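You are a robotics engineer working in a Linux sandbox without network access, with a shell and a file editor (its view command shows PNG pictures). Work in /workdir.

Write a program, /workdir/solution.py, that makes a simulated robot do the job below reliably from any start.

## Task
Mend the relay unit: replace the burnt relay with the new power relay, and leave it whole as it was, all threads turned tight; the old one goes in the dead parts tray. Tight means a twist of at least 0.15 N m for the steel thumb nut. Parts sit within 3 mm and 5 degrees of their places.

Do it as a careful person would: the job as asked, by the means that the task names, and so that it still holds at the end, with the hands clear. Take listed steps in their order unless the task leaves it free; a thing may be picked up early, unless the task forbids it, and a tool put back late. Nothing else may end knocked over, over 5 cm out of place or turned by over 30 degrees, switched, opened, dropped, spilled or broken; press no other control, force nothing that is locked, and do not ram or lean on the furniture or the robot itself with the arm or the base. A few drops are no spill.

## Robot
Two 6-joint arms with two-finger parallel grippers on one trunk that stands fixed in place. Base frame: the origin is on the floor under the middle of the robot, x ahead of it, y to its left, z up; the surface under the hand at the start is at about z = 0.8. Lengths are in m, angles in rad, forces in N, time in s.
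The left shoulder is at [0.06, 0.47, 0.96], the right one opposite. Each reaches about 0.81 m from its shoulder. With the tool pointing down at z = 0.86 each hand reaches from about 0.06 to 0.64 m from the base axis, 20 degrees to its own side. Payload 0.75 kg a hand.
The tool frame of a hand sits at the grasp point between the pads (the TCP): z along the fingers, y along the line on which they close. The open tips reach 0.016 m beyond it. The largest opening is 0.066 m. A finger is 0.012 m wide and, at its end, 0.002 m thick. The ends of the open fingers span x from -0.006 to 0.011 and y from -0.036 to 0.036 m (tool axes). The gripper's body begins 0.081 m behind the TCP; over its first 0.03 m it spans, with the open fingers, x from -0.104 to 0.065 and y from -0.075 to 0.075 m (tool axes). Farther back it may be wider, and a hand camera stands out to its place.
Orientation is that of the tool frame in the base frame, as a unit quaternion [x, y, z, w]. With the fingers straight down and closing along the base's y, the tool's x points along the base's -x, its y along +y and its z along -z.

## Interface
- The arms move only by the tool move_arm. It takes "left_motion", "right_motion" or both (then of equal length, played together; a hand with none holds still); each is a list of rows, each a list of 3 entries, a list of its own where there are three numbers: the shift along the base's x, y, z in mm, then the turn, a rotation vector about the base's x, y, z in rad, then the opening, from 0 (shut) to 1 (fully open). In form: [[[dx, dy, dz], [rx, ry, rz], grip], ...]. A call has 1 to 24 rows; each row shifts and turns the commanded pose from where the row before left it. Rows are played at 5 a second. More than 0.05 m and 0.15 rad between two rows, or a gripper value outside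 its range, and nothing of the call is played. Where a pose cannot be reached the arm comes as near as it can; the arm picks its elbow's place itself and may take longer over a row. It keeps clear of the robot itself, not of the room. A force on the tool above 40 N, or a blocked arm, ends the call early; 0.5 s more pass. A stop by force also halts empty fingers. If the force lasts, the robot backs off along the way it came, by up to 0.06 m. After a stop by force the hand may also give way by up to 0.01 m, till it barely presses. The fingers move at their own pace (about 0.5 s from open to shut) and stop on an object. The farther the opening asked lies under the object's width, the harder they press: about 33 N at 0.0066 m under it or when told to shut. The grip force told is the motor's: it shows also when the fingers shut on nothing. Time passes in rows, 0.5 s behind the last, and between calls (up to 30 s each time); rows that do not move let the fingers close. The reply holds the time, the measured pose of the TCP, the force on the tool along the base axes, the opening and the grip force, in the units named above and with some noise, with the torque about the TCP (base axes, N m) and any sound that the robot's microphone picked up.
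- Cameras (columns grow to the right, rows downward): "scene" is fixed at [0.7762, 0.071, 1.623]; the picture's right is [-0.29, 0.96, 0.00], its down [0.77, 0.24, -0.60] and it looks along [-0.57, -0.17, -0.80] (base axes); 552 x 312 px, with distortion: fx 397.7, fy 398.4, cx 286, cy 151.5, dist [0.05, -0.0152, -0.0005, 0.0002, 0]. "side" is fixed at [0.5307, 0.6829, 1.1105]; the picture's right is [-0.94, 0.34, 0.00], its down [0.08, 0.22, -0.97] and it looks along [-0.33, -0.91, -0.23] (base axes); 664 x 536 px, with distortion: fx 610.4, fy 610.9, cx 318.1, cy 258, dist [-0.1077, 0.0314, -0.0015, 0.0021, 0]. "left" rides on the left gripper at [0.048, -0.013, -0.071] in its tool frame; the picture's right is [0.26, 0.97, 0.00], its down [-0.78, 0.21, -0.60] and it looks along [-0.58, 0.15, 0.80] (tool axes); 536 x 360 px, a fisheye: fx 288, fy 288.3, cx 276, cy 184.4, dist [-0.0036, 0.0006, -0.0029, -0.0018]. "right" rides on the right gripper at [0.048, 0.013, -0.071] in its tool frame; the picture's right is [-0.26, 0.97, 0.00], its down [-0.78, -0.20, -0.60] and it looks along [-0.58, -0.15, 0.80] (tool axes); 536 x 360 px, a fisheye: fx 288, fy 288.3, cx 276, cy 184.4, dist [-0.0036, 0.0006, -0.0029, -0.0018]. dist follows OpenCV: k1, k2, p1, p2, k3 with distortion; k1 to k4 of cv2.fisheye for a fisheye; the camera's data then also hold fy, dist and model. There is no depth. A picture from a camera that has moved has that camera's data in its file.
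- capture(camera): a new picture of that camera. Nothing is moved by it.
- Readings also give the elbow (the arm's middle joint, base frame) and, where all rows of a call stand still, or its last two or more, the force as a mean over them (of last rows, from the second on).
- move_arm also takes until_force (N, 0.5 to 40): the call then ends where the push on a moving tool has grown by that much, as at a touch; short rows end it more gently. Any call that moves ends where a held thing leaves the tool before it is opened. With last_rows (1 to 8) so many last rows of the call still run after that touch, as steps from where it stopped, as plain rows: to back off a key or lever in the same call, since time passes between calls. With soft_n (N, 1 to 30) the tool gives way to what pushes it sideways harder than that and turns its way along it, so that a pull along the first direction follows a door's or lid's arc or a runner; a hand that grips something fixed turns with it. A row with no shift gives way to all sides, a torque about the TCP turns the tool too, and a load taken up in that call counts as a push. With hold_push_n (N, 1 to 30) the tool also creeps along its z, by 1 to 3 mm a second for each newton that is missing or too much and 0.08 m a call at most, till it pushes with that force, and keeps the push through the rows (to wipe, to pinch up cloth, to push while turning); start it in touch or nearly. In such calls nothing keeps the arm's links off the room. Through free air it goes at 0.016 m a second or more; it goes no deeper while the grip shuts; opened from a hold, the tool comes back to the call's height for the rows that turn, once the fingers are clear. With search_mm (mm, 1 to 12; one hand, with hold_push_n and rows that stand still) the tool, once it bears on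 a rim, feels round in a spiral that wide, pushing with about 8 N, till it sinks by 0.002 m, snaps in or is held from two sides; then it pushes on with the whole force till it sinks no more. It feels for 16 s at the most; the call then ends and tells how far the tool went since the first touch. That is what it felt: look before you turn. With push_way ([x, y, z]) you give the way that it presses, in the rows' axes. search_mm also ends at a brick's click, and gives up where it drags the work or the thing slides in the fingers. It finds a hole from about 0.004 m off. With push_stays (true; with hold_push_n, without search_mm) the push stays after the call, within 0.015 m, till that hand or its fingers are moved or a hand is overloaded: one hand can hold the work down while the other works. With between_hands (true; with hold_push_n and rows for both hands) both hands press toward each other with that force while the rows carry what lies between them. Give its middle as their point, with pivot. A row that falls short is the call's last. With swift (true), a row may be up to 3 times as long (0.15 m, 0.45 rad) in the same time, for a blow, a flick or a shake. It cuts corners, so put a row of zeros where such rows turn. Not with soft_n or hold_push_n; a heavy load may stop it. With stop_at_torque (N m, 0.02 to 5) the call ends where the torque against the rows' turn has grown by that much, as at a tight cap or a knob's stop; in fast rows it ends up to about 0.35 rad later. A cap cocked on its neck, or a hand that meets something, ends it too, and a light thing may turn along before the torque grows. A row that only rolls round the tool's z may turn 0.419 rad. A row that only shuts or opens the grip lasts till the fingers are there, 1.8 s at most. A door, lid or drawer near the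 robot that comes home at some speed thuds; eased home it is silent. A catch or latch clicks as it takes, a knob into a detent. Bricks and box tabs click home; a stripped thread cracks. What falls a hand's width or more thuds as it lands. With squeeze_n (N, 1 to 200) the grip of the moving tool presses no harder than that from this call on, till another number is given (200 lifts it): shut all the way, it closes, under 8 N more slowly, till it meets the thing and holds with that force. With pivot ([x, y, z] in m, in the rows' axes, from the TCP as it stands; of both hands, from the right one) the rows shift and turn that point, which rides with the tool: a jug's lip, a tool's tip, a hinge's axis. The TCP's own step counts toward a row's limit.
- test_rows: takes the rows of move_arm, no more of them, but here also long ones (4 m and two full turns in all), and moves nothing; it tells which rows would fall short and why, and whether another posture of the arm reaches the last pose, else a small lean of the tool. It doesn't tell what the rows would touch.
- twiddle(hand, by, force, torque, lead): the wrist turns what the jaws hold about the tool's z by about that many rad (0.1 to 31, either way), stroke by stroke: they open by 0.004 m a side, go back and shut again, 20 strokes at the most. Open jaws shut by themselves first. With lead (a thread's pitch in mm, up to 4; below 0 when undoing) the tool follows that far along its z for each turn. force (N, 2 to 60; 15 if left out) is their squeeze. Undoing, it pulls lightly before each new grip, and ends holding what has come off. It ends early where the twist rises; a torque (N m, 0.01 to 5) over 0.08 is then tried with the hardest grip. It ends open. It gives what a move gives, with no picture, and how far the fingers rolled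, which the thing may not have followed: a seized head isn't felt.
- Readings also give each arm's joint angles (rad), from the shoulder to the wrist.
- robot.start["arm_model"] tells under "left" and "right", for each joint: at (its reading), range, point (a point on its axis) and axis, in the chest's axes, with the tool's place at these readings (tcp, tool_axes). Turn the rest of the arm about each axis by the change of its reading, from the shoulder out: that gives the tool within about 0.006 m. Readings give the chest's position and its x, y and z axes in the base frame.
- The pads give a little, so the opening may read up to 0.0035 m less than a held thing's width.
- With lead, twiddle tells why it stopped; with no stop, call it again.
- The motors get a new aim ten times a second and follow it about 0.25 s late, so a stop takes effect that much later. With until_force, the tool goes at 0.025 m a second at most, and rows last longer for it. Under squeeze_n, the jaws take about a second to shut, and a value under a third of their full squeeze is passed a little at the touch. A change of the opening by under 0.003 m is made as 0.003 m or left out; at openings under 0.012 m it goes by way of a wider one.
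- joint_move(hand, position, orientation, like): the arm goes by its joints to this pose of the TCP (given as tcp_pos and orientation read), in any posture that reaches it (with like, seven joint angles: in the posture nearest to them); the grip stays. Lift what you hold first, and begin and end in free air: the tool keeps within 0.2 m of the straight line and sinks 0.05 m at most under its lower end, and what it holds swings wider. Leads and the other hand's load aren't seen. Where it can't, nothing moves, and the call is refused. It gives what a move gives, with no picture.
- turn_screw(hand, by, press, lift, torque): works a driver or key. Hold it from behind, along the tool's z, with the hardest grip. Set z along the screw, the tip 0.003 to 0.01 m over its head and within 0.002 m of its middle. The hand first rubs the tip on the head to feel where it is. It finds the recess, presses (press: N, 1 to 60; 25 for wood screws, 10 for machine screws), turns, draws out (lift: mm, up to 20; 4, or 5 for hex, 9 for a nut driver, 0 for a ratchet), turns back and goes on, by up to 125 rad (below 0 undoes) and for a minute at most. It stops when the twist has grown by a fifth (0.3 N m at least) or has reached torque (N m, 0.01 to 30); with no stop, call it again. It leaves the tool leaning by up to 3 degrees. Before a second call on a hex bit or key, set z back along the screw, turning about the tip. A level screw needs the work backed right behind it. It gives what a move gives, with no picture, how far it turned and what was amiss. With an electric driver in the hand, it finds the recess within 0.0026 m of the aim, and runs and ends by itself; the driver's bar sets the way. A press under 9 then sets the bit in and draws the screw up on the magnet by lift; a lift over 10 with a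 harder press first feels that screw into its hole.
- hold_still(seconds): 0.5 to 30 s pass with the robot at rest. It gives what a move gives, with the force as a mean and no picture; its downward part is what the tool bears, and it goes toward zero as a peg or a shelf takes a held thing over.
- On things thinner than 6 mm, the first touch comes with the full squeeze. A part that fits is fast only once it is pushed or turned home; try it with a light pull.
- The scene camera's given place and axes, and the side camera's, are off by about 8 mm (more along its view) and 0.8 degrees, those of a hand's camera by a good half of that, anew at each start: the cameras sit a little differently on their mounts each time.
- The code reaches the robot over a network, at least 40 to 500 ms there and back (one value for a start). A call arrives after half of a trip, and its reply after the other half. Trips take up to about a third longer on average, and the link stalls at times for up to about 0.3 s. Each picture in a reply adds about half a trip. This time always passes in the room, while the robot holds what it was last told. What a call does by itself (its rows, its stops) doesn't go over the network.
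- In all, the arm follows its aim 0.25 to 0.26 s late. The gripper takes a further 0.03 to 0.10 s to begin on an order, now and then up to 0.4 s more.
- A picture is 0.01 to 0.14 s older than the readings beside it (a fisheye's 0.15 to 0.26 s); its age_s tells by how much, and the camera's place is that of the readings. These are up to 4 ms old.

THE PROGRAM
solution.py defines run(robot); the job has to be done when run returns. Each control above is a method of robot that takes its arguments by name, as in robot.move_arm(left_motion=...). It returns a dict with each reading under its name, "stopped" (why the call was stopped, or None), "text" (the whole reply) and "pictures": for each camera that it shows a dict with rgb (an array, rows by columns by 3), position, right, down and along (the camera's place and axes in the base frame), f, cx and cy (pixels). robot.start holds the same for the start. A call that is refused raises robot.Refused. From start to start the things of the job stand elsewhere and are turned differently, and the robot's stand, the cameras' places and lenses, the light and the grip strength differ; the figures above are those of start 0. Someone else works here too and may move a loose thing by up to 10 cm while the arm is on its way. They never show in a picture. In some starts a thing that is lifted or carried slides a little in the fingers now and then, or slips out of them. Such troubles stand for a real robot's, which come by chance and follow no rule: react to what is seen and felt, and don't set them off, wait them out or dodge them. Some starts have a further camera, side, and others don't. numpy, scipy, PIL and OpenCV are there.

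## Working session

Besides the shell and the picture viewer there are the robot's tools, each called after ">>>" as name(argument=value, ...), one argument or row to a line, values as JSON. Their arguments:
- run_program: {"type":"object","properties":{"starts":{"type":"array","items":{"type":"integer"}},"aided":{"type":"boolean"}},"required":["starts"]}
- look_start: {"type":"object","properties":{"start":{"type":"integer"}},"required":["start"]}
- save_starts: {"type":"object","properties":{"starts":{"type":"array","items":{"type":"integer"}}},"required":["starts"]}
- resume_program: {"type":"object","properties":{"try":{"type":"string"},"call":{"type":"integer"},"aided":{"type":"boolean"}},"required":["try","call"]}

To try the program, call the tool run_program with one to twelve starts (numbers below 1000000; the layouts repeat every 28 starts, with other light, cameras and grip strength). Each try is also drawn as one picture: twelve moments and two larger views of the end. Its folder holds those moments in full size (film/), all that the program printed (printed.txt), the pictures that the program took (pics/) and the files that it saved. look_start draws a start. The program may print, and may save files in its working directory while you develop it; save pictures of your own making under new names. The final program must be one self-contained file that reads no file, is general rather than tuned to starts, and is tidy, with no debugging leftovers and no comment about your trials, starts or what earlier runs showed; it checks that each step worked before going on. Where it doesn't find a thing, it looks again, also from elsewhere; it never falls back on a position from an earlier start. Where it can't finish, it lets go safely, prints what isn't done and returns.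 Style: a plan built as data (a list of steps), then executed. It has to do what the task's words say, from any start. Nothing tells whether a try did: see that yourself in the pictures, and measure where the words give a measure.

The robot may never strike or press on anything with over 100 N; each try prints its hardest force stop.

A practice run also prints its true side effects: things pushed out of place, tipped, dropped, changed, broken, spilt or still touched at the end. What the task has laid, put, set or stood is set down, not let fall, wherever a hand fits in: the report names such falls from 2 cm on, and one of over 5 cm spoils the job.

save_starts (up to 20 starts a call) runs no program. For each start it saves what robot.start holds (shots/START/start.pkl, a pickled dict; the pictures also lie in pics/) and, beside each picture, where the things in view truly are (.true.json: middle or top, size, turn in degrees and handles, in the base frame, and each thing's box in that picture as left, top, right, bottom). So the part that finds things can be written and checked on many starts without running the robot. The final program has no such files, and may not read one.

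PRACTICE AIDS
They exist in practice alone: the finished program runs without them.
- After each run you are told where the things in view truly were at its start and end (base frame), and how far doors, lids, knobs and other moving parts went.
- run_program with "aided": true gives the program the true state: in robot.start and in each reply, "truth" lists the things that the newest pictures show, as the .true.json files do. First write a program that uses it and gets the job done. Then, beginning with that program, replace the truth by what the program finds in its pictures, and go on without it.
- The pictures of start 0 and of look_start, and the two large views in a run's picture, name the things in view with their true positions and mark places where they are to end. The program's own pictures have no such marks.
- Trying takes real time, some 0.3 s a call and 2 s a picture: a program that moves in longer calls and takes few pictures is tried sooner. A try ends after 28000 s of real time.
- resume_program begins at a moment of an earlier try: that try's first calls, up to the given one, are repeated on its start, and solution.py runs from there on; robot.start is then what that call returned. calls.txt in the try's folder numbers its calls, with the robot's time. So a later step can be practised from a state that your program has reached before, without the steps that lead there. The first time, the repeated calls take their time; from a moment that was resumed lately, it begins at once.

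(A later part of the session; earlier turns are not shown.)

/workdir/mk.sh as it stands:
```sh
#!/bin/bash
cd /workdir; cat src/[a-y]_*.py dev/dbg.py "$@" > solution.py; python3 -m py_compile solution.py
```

>>> run_program(
  starts=[15,0,4,10],
  aided=true,
)

```text
start 15: the program crashed; ended at 0 s after 0 calls; force stops 0; side effects: none; picture: runs/030_start15/film.png
truly, at the start (base frame, m): relay unit middle [0.322, -0.112, 0.849], turned -100.0 degrees; unit cover middle [0.322, -0.112, 0.864], turned -100.0 degrees; power relay middle [0.36, -0.317, 0.833], turned -83.0 degrees; steel thumb nut middle [0.346, -0.046, 0.892], turned -100.0 degrees; steel thumb nut middle [0.321, -0.183, 0.892], turned -100.0 degrees; dead parts tray top [0.37, 0.101, 0.804], turned -103.0 degrees; dead parts tray middle [0.37, 0.101, 0.812], turned -103.0 degrees; relay holder middle [0.358, -0.318, 0.814], turned -83.0 degrees; jumper board middle [0.567, -0.033, 0.811], turned -73.0 degrees; edge connector adapter middle [0.55, -0.099, 0.804], turned -95.0 degrees; chip tester power switch middle [0.567, 0.294, 0.845], slid to 0.0 (shut 0.0, open 0.012); tin signal modulator middle [0.578, -0.243, 0.813], turned -98.0 degrees; 20-pin memory chip marked 006 middle [0.554, -0.15, 0.805], turned -102.0 degrees; printer port bracket middle [0.627, -0.022, 0.813], turned -82.0 degrees; clear relay middle [0.598, -0.108, 0.812], turned -83.0 degrees; 20-pin memory chip marked 005 middle [0.564, -0.151, 0.805], turned -112.0 degrees
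truly, at the end (base frame, m): relay unit middle [0.322, -0.112, 0.849], turned -100.0 degrees; unit cover middle [0.322, -0.112, 0.864], turned -100.0 degrees; power relay middle [0.36, -0.317, 0.833], turned -83.0 degrees; steel thumb nut middle [0.346, -0.046, 0.892], turned -100.0 degrees; steel thumb nut middle [0.321, -0.183, 0.892], turned -100.0 degrees; dead parts tray top [0.37, 0.101, 0.804], turned -103.0 degrees; dead parts tray middle [0.37, 0.101, 0.812], turned -103.0 degrees; relay holder middle [0.358, -0.318, 0.814], turned -83.0 degrees; jumper board middle [0.567, -0.033, 0.811], turned -73.0 degrees; edge connector adapter middle [0.55, -0.099, 0.804], turned -95.0 degrees; chip tester power switch middle [0.567, 0.294, 0.845], slid to 0.0 (shut 0.0, open 0.012); tin signal modulator middle [0.578, -0.243, 0.813], turned -98.0 degrees; 20-pin memory chip marked 006 middle [0.554, -0.15, 0.805], turned -102.0 degrees; printer port bracket middle [0.627, -0.022, 0.813], turned -82.0 degrees; clear relay middle [0.598, -0.108, 0.812], turned -83.0 degrees; 20-pin memory chip marked 005 middle [0.564, -0.151, 0.805], turned -112.0 degrees
truly, parts that move: chip tester power switch slides from 0 (shut) to 12 (open) mm: 0 at the start, 0 to 0 on the way, 0 at the end
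Traceback (most recent call last):
  File "solution.py", line 1826, in run
    dump(job,'c%02d'%index); P('STEP',index,entry[0],now())
                             ~^^^^^^^^^^^^^^^^^^^^^^^^^^^^^
  File "solution.py", line 1714, in P
    def P(*a): print(*a,file=_f); _f.flush()
               ~~~~~^^^^^^^^^^^^
TypeError: print() got an unexpected keyword argument 'file'

During handling of the above exception, another exception occurred:

Traceback (most recent call last):
  File "solution.py", line 1830, in run
    except Exception: P(traceback.format_exc()); raise
                      ~^^^^^^^^^^^^^^^^^^^^^^^^
  File "solution.py", line 1714, in P
    def P(*a): print(*a,file=_f); _f.flush()
               ~~~~~^^^^^^^^^^^^
TypeError: print() got an unexpected keyword argument 'file'

start 0: the program crashed; ended at 0 s after 0 calls; force stops 0; side effects: none; picture: runs/030_start0/film.png
truly, at the start (base frame, m): relay unit middle [0.378, -0.079, 0.849], turned -116.0 degrees; unit cover middle [0.378, -0.079, 0.864], turned -116.0 degrees; power relay middle [0.435, -0.355, 0.817], turned 99.0 degrees; steel thumb nut middle [0.42, -0.021, 0.892], turned -116.0 degrees; steel thumb nut middle [0.358, -0.147, 0.892], turned -116.0 degrees; dead parts tray top [0.424, 0.144, 0.804], turned -100.0 degrees; dead parts tray middle [0.424, 0.144, 0.812], turned -100.0 degrees; relay holder middle [0.46, -0.3, 0.814], turned -90.0 degrees; 20-pin memory chip marked 006 middle [0.604, -0.1, 0.805], turned -102.0 degrees; 20-pin memory chip marked 005 middle [0.614, -0.101, 0.805], turned -112.0 degrees; edge connector adapter middle [0.6, -0.049, 0.804], turned -95.0 degrees; tin signal modulator middle [0.628, -0.193, 0.813], turned -98.0 degrees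; 16-pin memory chip middle [0.628, -0.104, 0.805], turned -98.0 degrees; red wire middle [0.631, -0.217, 0.803]; orange wire middle [0.639, -0.216, 0.805]; blue wire middle [0.64, -0.231, 0.804]
truly, at the end (base frame, m): relay unit middle [0.378, -0.079, 0.849], turned -116.0 degrees; unit cover middle [0.378, -0.079, 0.864], turned -116.0 degrees; power relay middle [0.435, -0.355, 0.817], turned 99.0 degrees; steel thumb nut middle [0.42, -0.021, 0.892], turned -116.0 degrees; steel thumb nut middle [0.358, -0.147, 0.892], turned -116.0 degrees; dead parts tray top [0.424, 0.144, 0.804], turned -100.0 degrees; dead parts tray middle [0.424, 0.144, 0.812], turned -100.0 degrees; relay holder middle [0.46, -0.3, 0.814], turned -90.0 degrees; 20-pin memory chip marked 006 middle [0.604, -0.1, 0.805], turned -102.0 degrees; 20-pin memory chip marked 005 middle [0.614, -0.101, 0.805], turned -112.0 degrees; edge connector adapter middle [0.6, -0.049, 0.804], turned -95.0 degrees; tin signal modulator middle [0.628, -0.193, 0.813], turned -98.0 degrees; 16-pin memory chip middle [0.628, -0.104, 0.805], turned -98.0 degrees; red wire middle [0.631, -0.217, 0.803]; orange wire middle [0.639, -0.216, 0.805]; blue wire middle [0.64, -0.231, 0.804]
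Traceback (most recent call last):
  File "solution.py", line 1826, in run
    dump(job,'c%02d'%index); P('STEP',index,entry[0],now())
                             ~^^^^^^^^^^^^^^^^^^^^^^^^^^^^^
  File "solution.py", line 1714, in P
    def P(*a): print(*a,file=_f); _f.flush()
               ~~~~~^^^^^^^^^^^^
TypeError: print() got an unexpected keyword argument 'file'

During handling of the above exception, another exception occurred:

Traceback (most recent call last):
  File "solution.py", line 1830, in run
    except Exception: P(traceback.format_exc()); raise
                      ~^^^^^^^^^^^^^^^^^^^^^^^^
  File "solution.py", line 1714, in P
    def P(*a): print(*a,file=_f); _f.flush()
               ~~~~~^^^^^^^^^^^^
TypeError: print() got an unexpected keyword argument 'file'

start 4: the program crashed; ended at 0 s after 0 calls; force stops 0; side effects: none; picture: runs/030_start4/film.png
truly, at the start (base frame, m): relay unit middle [0.49, -0.139, 0.849], turned -70.0 degrees; unit cover middle [0.49, -0.139, 0.864], turned -70.0 degrees; power relay middle [0.461, -0.309, 0.822], turned 107.0 degrees; steel thumb nut middle [0.478, -0.069, 0.892], turned -70.0 degrees; steel thumb nut middle [0.525, -0.201, 0.892], turned -70.0 degrees; dead parts tray top [0.524, 0.102, 0.804], turned -115.0 degrees; relay holder middle [0.476, -0.334, 0.814], turned -73.0 degrees; dead parts tray middle [0.524, 0.102, 0.812], turned -115.0 degrees; jumper board middle [0.667, -0.033, 0.811], turned -73.0 degrees; edge connector adapter middle [0.65, -0.099, 0.804], turned -95.0 degrees; 20-pin memory chip marked 006 middle [0.654, -0.15, 0.805], turned -102.0 degrees; tin signal modulator middle [0.678, -0.243, 0.813], turned -98.0 degrees; 20-pin memory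 chip marked 005 middle [0.664, -0.151, 0.805], turned -112.0 degrees; red wire middle [0.681, -0.267, 0.803]; orange wire middle [0.689, -0.266, 0.805]; 16-pin memory chip middle [0.678, -0.154, 0.805], turned -98.0 degrees
truly, at the end (base frame, m): relay unit middle [0.49, -0.139, 0.849], turned -70.0 degrees; unit cover middle [0.49, -0.139, 0.864], turned -70.0 degrees; power relay middle [0.461, -0.309, 0.822], turned 107.0 degrees; steel thumb nut middle [0.478, -0.069, 0.892], turned -70.0 degrees; steel thumb nut middle [0.525, -0.201, 0.892], turned -70.0 degrees; dead parts tray top [0.524, 0.102, 0.804], turned -115.0 degrees; relay holder middle [0.476, -0.334, 0.814], turned -73.0 degrees; dead parts tray middle [0.524, 0.102, 0.812], turned -115.0 degrees; jumper board middle [0.667, -0.033, 0.811], turned -73.0 degrees; edge connector adapter middle [0.65, -0.099, 0.804], turned -95.0 degrees; 20-pin memory chip marked 006 middle [0.654, -0.15, 0.805], turned -102.0 degrees; tin signal modulator middle [0.678, -0.243, 0.813], turned -98.0 degrees; 20-pin memory chip marked 005 middle [0.664, -0.151, 0.805], turned -112.0 degrees; red wire middle [0.681, -0.267, 0.803]; orange wire middle [0.689, -0.266, 0.805]; 16-pin memory chip middle [0.678, -0.154, 0.805], turned -98.0 degrees
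Traceback (most recent call last):
  File "solution.py", line 1826, in run
    dump(job,'c%02d'%index); P('STEP',index,entry[0],now())
                             ~^^^^^^^^^^^^^^^^^^^^^^^^^^^^^
  File "solution.py", line 1714, in P
    def P(*a): print(*a,file=_f); _f.flush()
               ~~~~~^^^^^^^^^^^^
TypeError: print() got an unexpected keyword argument 'file'

During handling of the above exception, another exception occurred:

Traceback (most recent call last):
  File "solution.py", line 1830, in run
    except Exception: P(traceback.format_exc()); raise
                      ~^^^^^^^^^^^^^^^^^^^^^^^^
  File "solution.py", line 1714, in P
    def P(*a): print(*a,file=_f); _f.flush()
               ~~~~~^^^^^^^^^^^^
TypeError: print() got an unexpected keyword argument 'file'

start 10: the program crashed; ended at 0 s after 0 calls; force stops 0; side effects: none; picture: runs/030_start10/film.png
truly, at the start (base frame, m): relay unit middle [0.435, -0.028, 0.849], turned -70.0 degrees; unit cover middle [0.435, -0.028, 0.864], turned -70.0 degrees; power relay middle [0.396, -0.226, 0.814], turned 178.0 degrees; steel thumb nut middle [0.422, 0.042, 0.892], turned -70.0 degrees; steel thumb nut middle [0.471, -0.09, 0.892], turned -70.0 degrees; dead parts tray top [0.416, 0.193, 0.804], turned -94.0 degrees; dead parts tray middle [0.416, 0.193, 0.812], turned -94.0 degrees; relay holder middle [0.468, -0.243, 0.814], turned -76.0 degrees; jumper board middle [0.617, 0.067, 0.811], turned -73.0 degrees; edge connector adapter middle [0.6, 0.001, 0.804], turned -95.0 degrees; 20-pin memory chip marked 006 middle [0.604, -0.05, 0.805], turned -102.0 degrees; 20-pin memory chip marked 005 middle [0.614, -0.051, 0.805], turned -112.0 degrees; tin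 signal modulator middle [0.628, -0.143, 0.813], turned -98.0 degrees; 16-pin memory chip middle [0.628, -0.054, 0.805], turned -98.0 degrees; red wire middle [0.631, -0.167, 0.803]; orange wire middle [0.639, -0.166, 0.805]
truly, at the end (base frame, m): relay unit middle [0.435, -0.028, 0.849], turned -70.0 degrees; unit cover middle [0.435, -0.028, 0.864], turned -70.0 degrees; power relay middle [0.396, -0.226, 0.814], turned 178.0 degrees; steel thumb nut middle [0.422, 0.042, 0.892], turned -70.0 degrees; steel thumb nut middle [0.471, -0.09, 0.892], turned -70.0 degrees; dead parts tray top [0.416, 0.193, 0.804], turned -94.0 degrees; dead parts tray middle [0.416, 0.193, 0.812], turned -94.0 degrees; relay holder middle [0.468, -0.243, 0.814], turned -76.0 degrees; jumper board middle [0.617, 0.067, 0.811], turned -73.0 degrees; edge connector adapter middle [0.6, 0.001, 0.804], turned -95.0 degrees; 20-pin memory chip marked 006 middle [0.604, -0.05, 0.805], turned -102.0 degrees; 20-pin memory chip marked 005 middle [0.614, -0.051, 0.805], turned -112.0 degrees; tin signal modulator middle [0.628, -0.143, 0.813], turned -98.0 degrees; 16-pin memory chip middle [0.628, -0.054, 0.805], turned -98.0 degrees; red wire middle [0.631, -0.167, 0.803]; orange wire middle [0.639, -0.166, 0.805]
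Traceback (most recent call last):
  File "solution.py", line 1826, in run
    dump(job,'c%02d'%index); P('STEP',index,entry[0],now())
                             ~^^^^^^^^^^^^^^^^^^^^^^^^^^^^^
  File "solution.py", line 1714, in P
    def P(*a): print(*a,file=_f); _f.flush()
               ~~~~~^^^^^^^^^^^^
TypeError: print() got an unexpected keyword argument 'file'

During handling of the above exception, another exception occurred:

Traceback (most recent call last):
  File "solution.py", line 1830, in run
    except Exception: P(traceback.format_exc()); raise
                      ~^^^^^^^^^^^^^^^^^^^^^^^^
  File "solution.py", line 1714, in P
    def P(*a): print(*a,file=_f); _f.flush()
               ~~~~~^^^^^^^^^^^^
TypeError: print() got an unexpected keyword argument 'file'
```

```bash
cd /workdir; sed -i 's/^def P(\*a): print(\*a,file=_f); _f.flush()/def P(*a): _f.write(" ".join(map(str,a))+"\\n"); _f.flush()/' dev/dbg.py; ./mk.sh dev/wrap.py; grep -n "^def P" solution.py; wc -l src/*
```

```text
1714:def P(*a): _f.write(" ".join(map(str,a))+"\n"); _f.flush()
   91 src/a_geom.py
  423 src/b_vision.py
  135 src/b_vision2.py
  254 src/c_arm.py
   51 src/d_cal.py
  134 src/e_hand.py
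  620 src/f_job.py
 1708 total
```

>>> run_program(
  starts=[15,0,10],
  aided=true,
)

```text
start 15: the program ran to its end; ended at 1258 s after 915 calls; force stops 0; side effects: none; picture: runs/031_start15/film.png
truly, at the start (base frame, m): relay unit middle [0.322, -0.112, 0.849], turned -100.0 degrees; unit cover middle [0.322, -0.112, 0.864], turned -100.0 degrees; power relay middle [0.36, -0.317, 0.833], turned -83.0 degrees; steel thumb nut middle [0.346, -0.046, 0.892], turned -100.0 degrees; steel thumb nut middle [0.321, -0.183, 0.892], turned -100.0 degrees; dead parts tray top [0.37, 0.101, 0.804], turned -103.0 degrees; dead parts tray middle [0.37, 0.101, 0.812], turned -103.0 degrees; relay holder middle [0.358, -0.318, 0.814], turned -83.0 degrees; jumper board middle [0.567, -0.033, 0.811], turned -73.0 degrees; edge connector adapter middle [0.55, -0.099, 0.804], turned -95.0 degrees; chip tester power switch middle [0.567, 0.294, 0.845], slid to 0.0 (shut 0.0, open 0.012); tin signal modulator middle [0.578, -0.243, 0.813], turned -98.0 degrees; 20-pin memory chip marked 006 middle [0.554, -0.15, 0.805], turned -102.0 degrees; printer port bracket middle [0.627, -0.022, 0.813], turned -82.0 degrees; clear relay middle [0.598, -0.108, 0.812], turned -83.0 degrees; 20-pin memory chip marked 005 middle [0.564, -0.151, 0.805], turned -112.0 degrees
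truly, at the end (base frame, m): relay unit middle [0.317, -0.115, 0.849], turned -98.0 degrees; unit cover middle [0.316, -0.115, 0.864], turned -98.0 degrees; power relay middle [0.289, -0.111, 0.855], turned -98.0 degrees; power relay middle [0.282, -0.159, 0.855], turned -98.0 degrees; steel thumb nut middle [0.339, -0.048, 0.892], turned -87.0 degrees; steel thumb nut middle [0.318, -0.186, 0.892], turned -90.0 degrees; burnt relay middle [0.363, 0.105, 0.816], turned -140.0 degrees; dead parts tray top [0.37, 0.101, 0.804], turned -103.0 degrees; cell contact slider middle [0.55, -0.509, 0.839], slid to 0.0 (shut 0.0, open 0.007); spare memory chip middle [0.524, 0.482, 0.806], turned -90.0 degrees; chip tray middle [0.55, 0.51, 0.805], turned -90.0 degrees; cell tester load key middle [0.568, -0.559, 0.828], slid to -0.0 (shut 0.0, open 0.002); relay holder middle [0.357, -0.318, 0.814], turned -84.0 degrees; aa battery middle [0.56, -0.627, 0.807], turned 0.0 degrees; cell tester middle [0.58, -0.535, 0.821], turned -90.0 degrees; aa battery middle [0.56, -0.655, 0.807], turned 0.0 degrees
truly, parts that move: chip tester power switch slides from 0 (shut) to 12 (open) mm: 0 at the start, 0 to 0 on the way, 0 at the end; cell contact slider slides from 0 (shut) to 7 (open) mm: 0 at the start, 0 to 0 on the way, 0 at the end; chip tester test key slides from 0 (shut) to 2 (open) mm: -0 at the start, -0 to -0 on the way, -0 at the end; test socket lid turns from 0 (shut) to 105 (open) degrees: -0 at the start, -0 to -0 on the way, -0 at the end; cell tester load key slides from 0 (shut) to 2 (open) mm: -0 at the start, -0 to -0 on the way, -0 at the end
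Done #915 t1258

start 0: the program ran to its end; ended at 452 s after 252 calls; force stops 0; side effects: none; picture: runs/031_start0/film.png
truly, at the start (base frame, m): relay unit middle [0.378, -0.079, 0.849], turned -116.0 degrees; unit cover middle [0.378, -0.079, 0.864], turned -116.0 degrees; power relay middle [0.435, -0.355, 0.817], turned 99.0 degrees; steel thumb nut middle [0.42, -0.021, 0.892], turned -116.0 degrees; steel thumb nut middle [0.358, -0.147, 0.892], turned -116.0 degrees; dead parts tray top [0.424, 0.144, 0.804], turned -100.0 degrees; dead parts tray middle [0.424, 0.144, 0.812], turned -100.0 degrees; relay holder middle [0.46, -0.3, 0.814], turned -90.0 degrees; 20-pin memory chip marked 006 middle [0.604, -0.1, 0.805], turned -102.0 degrees; 20-pin memory chip marked 005 middle [0.614, -0.101, 0.805], turned -112.0 degrees; edge connector adapter middle [0.6, -0.049, 0.804], turned -95.0 degrees; tin signal modulator middle [0.628, -0.193, 0.813], turned -98.0 degrees; 16-pin memory chip middle [0.628, -0.104, 0.805], turned -98.0 degrees; red wire middle [0.631, -0.217, 0.803]; orange wire middle [0.639, -0.216, 0.805]; blue wire middle [0.64, -0.231, 0.804]
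truly, at the end (base frame, m): relay unit middle [0.378, -0.079, 0.849], turned -116.0 degrees; unit cover middle [0.378, -0.079, 0.864], turned -116.0 degrees; power relay middle [0.523, -0.633, 0.812], turned 180.0 degrees; steel thumb nut middle [0.42, -0.021, 0.892], turned -116.0 degrees; steel thumb nut middle [0.358, -0.147, 0.892], turned -116.0 degrees; dead parts tray top [0.424, 0.144, 0.804], turned -100.0 degrees; cell contact slider middle [0.6, -0.459, 0.839], slid to 0.0 (shut 0.0, open 0.007); spare memory chip middle [0.6, 0.532, 0.806], turned -98.0 degrees; chip tray middle [0.6, 0.56, 0.805], turned -90.0 degrees; cell tester load key middle [0.618, -0.509, 0.828], slid to -0.0 (shut 0.0, open 0.002); aa battery middle [0.61, -0.577, 0.807], turned 0.0 degrees; chip tester test key middle [0.618, 0.412, 0.84], slid to -0.0 (shut 0.0, open 0.002); relay holder middle [0.46, -0.299, 0.814], turned -90.0 degrees; aa battery middle [0.61, -0.605, 0.807], turned 0.0 degrees; aa battery middle [0.61, -0.633, 0.807], turned 0.0 degrees; cell tester middle [0.63, -0.485, 0.821], turned -90.0 degrees
truly, parts that move: cell contact slider slides from 0 (shut) to 7 (open) mm: 0 at the start, 0 to 0 on the way, 0 at the end; cell tester load key slides from 0 (shut) to 2 (open) mm: -0 at the start, -0 to -0 on the way, -0 at the end; chip tester power switch slides from 0 (shut) to 12 (open) mm: 0 at the start, 0 to 0 on the way, 0 at the end; test socket lid turns from 0 (shut) to 105 (open) degrees: -0 at the start, -0 to -0 on the way, -0 at the end; chip tester test key slides from 0 (shut) to 2 (open) mm: -0 at the start, -0 to -0 on the way, -0 at the end; sprung cell contact slides from 0 (shut) to 4 (open) mm: -0 at the start, -0 to -0 on the way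, -0 at the end; board preheater power switch slides from 0 (shut) to 12 (open) mm: 0 at the start, 0 to 0 on the way, 0 at the end
Could not stand the new relay up: the new relay is not to be seen.
Could not stand the new relay up: the right hand does not reach there.
Could not stand the new relay up: the new relay is not to be seen.
Could not stand the new relay up: the right hand does not reach there.
Not done: stand the new relay up

start 10: the program ran to its end; ended at 527 s after 297 calls; force stops 0; side effects: none; picture: runs/031_start10/film.png
truly, at the start (base frame, m): relay unit middle [0.435, -0.028, 0.849], turned -70.0 degrees; unit cover middle [0.435, -0.028, 0.864], turned -70.0 degrees; power relay middle [0.396, -0.226, 0.814], turned 178.0 degrees; steel thumb nut middle [0.422, 0.042, 0.892], turned -70.0 degrees; steel thumb nut middle [0.471, -0.09, 0.892], turned -70.0 degrees; dead parts tray top [0.416, 0.193, 0.804], turned -94.0 degrees; dead parts tray middle [0.416, 0.193, 0.812], turned -94.0 degrees; relay holder middle [0.468, -0.243, 0.814], turned -76.0 degrees; jumper board middle [0.617, 0.067, 0.811], turned -73.0 degrees; edge connector adapter middle [0.6, 0.001, 0.804], turned -95.0 degrees; 20-pin memory chip marked 006 middle [0.604, -0.05, 0.805], turned -102.0 degrees; 20-pin memory chip marked 005 middle [0.614, -0.051, 0.805], turned -112.0 degrees; tin signal modulator middle [0.628, -0.143, 0.813], turned -98.0 degrees; 16-pin memory chip middle [0.628, -0.054, 0.805], turned -98.0 degrees; red wire middle [0.631, -0.167, 0.803]; orange wire middle [0.639, -0.166, 0.805]
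truly, at the end (base frame, m): relay unit middle [0.435, -0.028, 0.849], turned -70.0 degrees; unit cover middle [0.435, -0.028, 0.864], turned -70.0 degrees; power relay middle [0.504, -0.513, 0.814], turned -91.0 degrees; steel thumb nut middle [0.422, 0.042, 0.892], turned -70.0 degrees; steel thumb nut middle [0.471, -0.09, 0.892], turned -70.0 degrees; dead parts tray top [0.416, 0.193, 0.804], turned -94.0 degrees; spare memory chip middle [0.574, 0.582, 0.806], turned -90.0 degrees; spare memory chip middle [0.6, 0.582, 0.806], turned -98.0 degrees; chip tester test key middle [0.618, 0.462, 0.84], slid to -0.0 (shut 0.0, open 0.002); chip tray middle [0.6, 0.61, 0.805], turned -90.0 degrees; aa battery middle [0.61, -0.555, 0.807], turned 0.0 degrees; aa battery middle [0.61, -0.527, 0.807], turned 0.0 degrees; chip tester power switch middle [0.617, 0.394, 0.845], slid to 0.0 (shut 0.0, open 0.012); aa battery middle [0.61, -0.583, 0.807], turned 0.0 degrees; test socket lid middle [0.663, 0.456, 0.853], turned to -0.0 degrees (shut 0.0, open 105.0); chip tester middle [0.645, 0.42, 0.828], turned -90.0 degrees
truly, parts that move: cell contact slider slides from 0 (shut) to 7 (open) mm: 0 at the start, 0 to 0 on the way, 0 at the end; chip tester test key slides from 0 (shut) to 2 (open) mm: -0 at the start, -0 to -0 on the way, -0 at the end; chip tester power switch slides from 0 (shut) to 12 (open) mm: 0 at the start, 0 to 0 on the way, 0 at the end; test socket lid turns from 0 (shut) to 105 (open) degrees: -0 at the start, -0 to -0 on the way, -0 at the end; cell tester load key slides from 0 (shut) to 2 (open) mm: -0 at the start, -0 to -0 on the way, -0 at the end; soldering station power switch slides from 0 (shut) to 12 (open) mm: 0 at the start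, 0 to 0 on the way, 0 at the end; iron temperature dial turns from 0 (shut) to 240 (open) degrees: 0 at the start, 0 to 0 on the way, 0 at the end; board preheater power switch slides from 0 (shut) to 12 (open) mm: 0 at the start, 0 to 0 on the way, 0 at the end
Could not stand the new relay up: the new relay is not to be seen.
Could not stand the new relay up: the new relay is not to be seen.
Could not stand the new relay up: the new relay is not to be seen.
Could not stand the new relay up: the new relay is not to be seen.
Not done: stand the new relay up
```

```bash
cd /workdir; ls; wc -l src/*.py dev/*.py; ls runs | tail -20; cat mk.sh
```

```text
__pycache__
dev
grid.py
lay.py
lay2.py
mk.sh
mont.py
mont2.py
pics
runs
shots
solution.py
src
start0
v
    91 src/a_geom.py
   423 src/b_vision.py
   135 src/b_vision2.py
   254 src/c_arm.py
    51 src/d_cal.py
   134 src/e_hand.py
   620 src/f_job.py
    18 dev/an1.py
     6 dev/an10.py
     5 dev/an11.py
    23 dev/an12.py
     8 dev/an13.py
    12 dev/an14.py
     7 dev/an15.py
    24 dev/an16.py
    19 dev/an17.py
    11 dev/an18.py
    15 dev/an19.py
    12 dev/an2.py
    16 dev/an20.py
     7 dev/an21.py
    11 dev/an22.py
    11 dev/an23.py
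     3 dev/an24.py
     8 dev/an25.py
    12 dev/an26.py
     9 dev/an27.py
     7 dev/an28.py
    13 dev/an29.py
    14 dev/an3.py
    10 dev/an30.py
    12 dev/an31.py
    15 dev/an32.py
    31 dev/an4.py
    14 dev/an5.py
    31 dev/an6.py
    63 dev/an7.py
    12 dev/an8.py
    19 dev/an9.py
    34 dev/base0.py
    31 dev/bundle.py
    22 dev/dbg.py
    15 dev/e1.py
    42 dev/e10.py
    38 dev/e11.py
    41 dev/e12.py
     9 dev/e13.py
     9 dev/e14.py
     7 dev/e15.py
    13 dev/e16.py
    18 dev/e17.py
    24 dev/e2.py
    34 dev/e20.py
    32 dev/e3.py
    33 dev/e4.py
    20 dev/e5.py
    49 dev/e6.py
    22 dev/e7.py
    23 dev/e8.py
    24 dev/e9.py
    29 dev/kin.py
    54 dev/lib.py
     6 dev/pk.py
    18 dev/plot.py
    18 dev/truth.py
   132 dev/v0.py
   100 dev/wrap.py
    21 dev/x.py
  3104 total
028_start4
029_start1
029_start10
029_start11
029_start12
029_start13
029_start17
029_start2
029_start3
029_start5
029_start6
029_start7
029_start8
030_start0
030_start10
030_start15
030_start4
031_start0
031_start10
031_start15
#!/bin/bash
cd /workdir; cat src/[a-y]_*.py dev/dbg.py "$@" > solution.py; python3 -m py_compile solution.py
```

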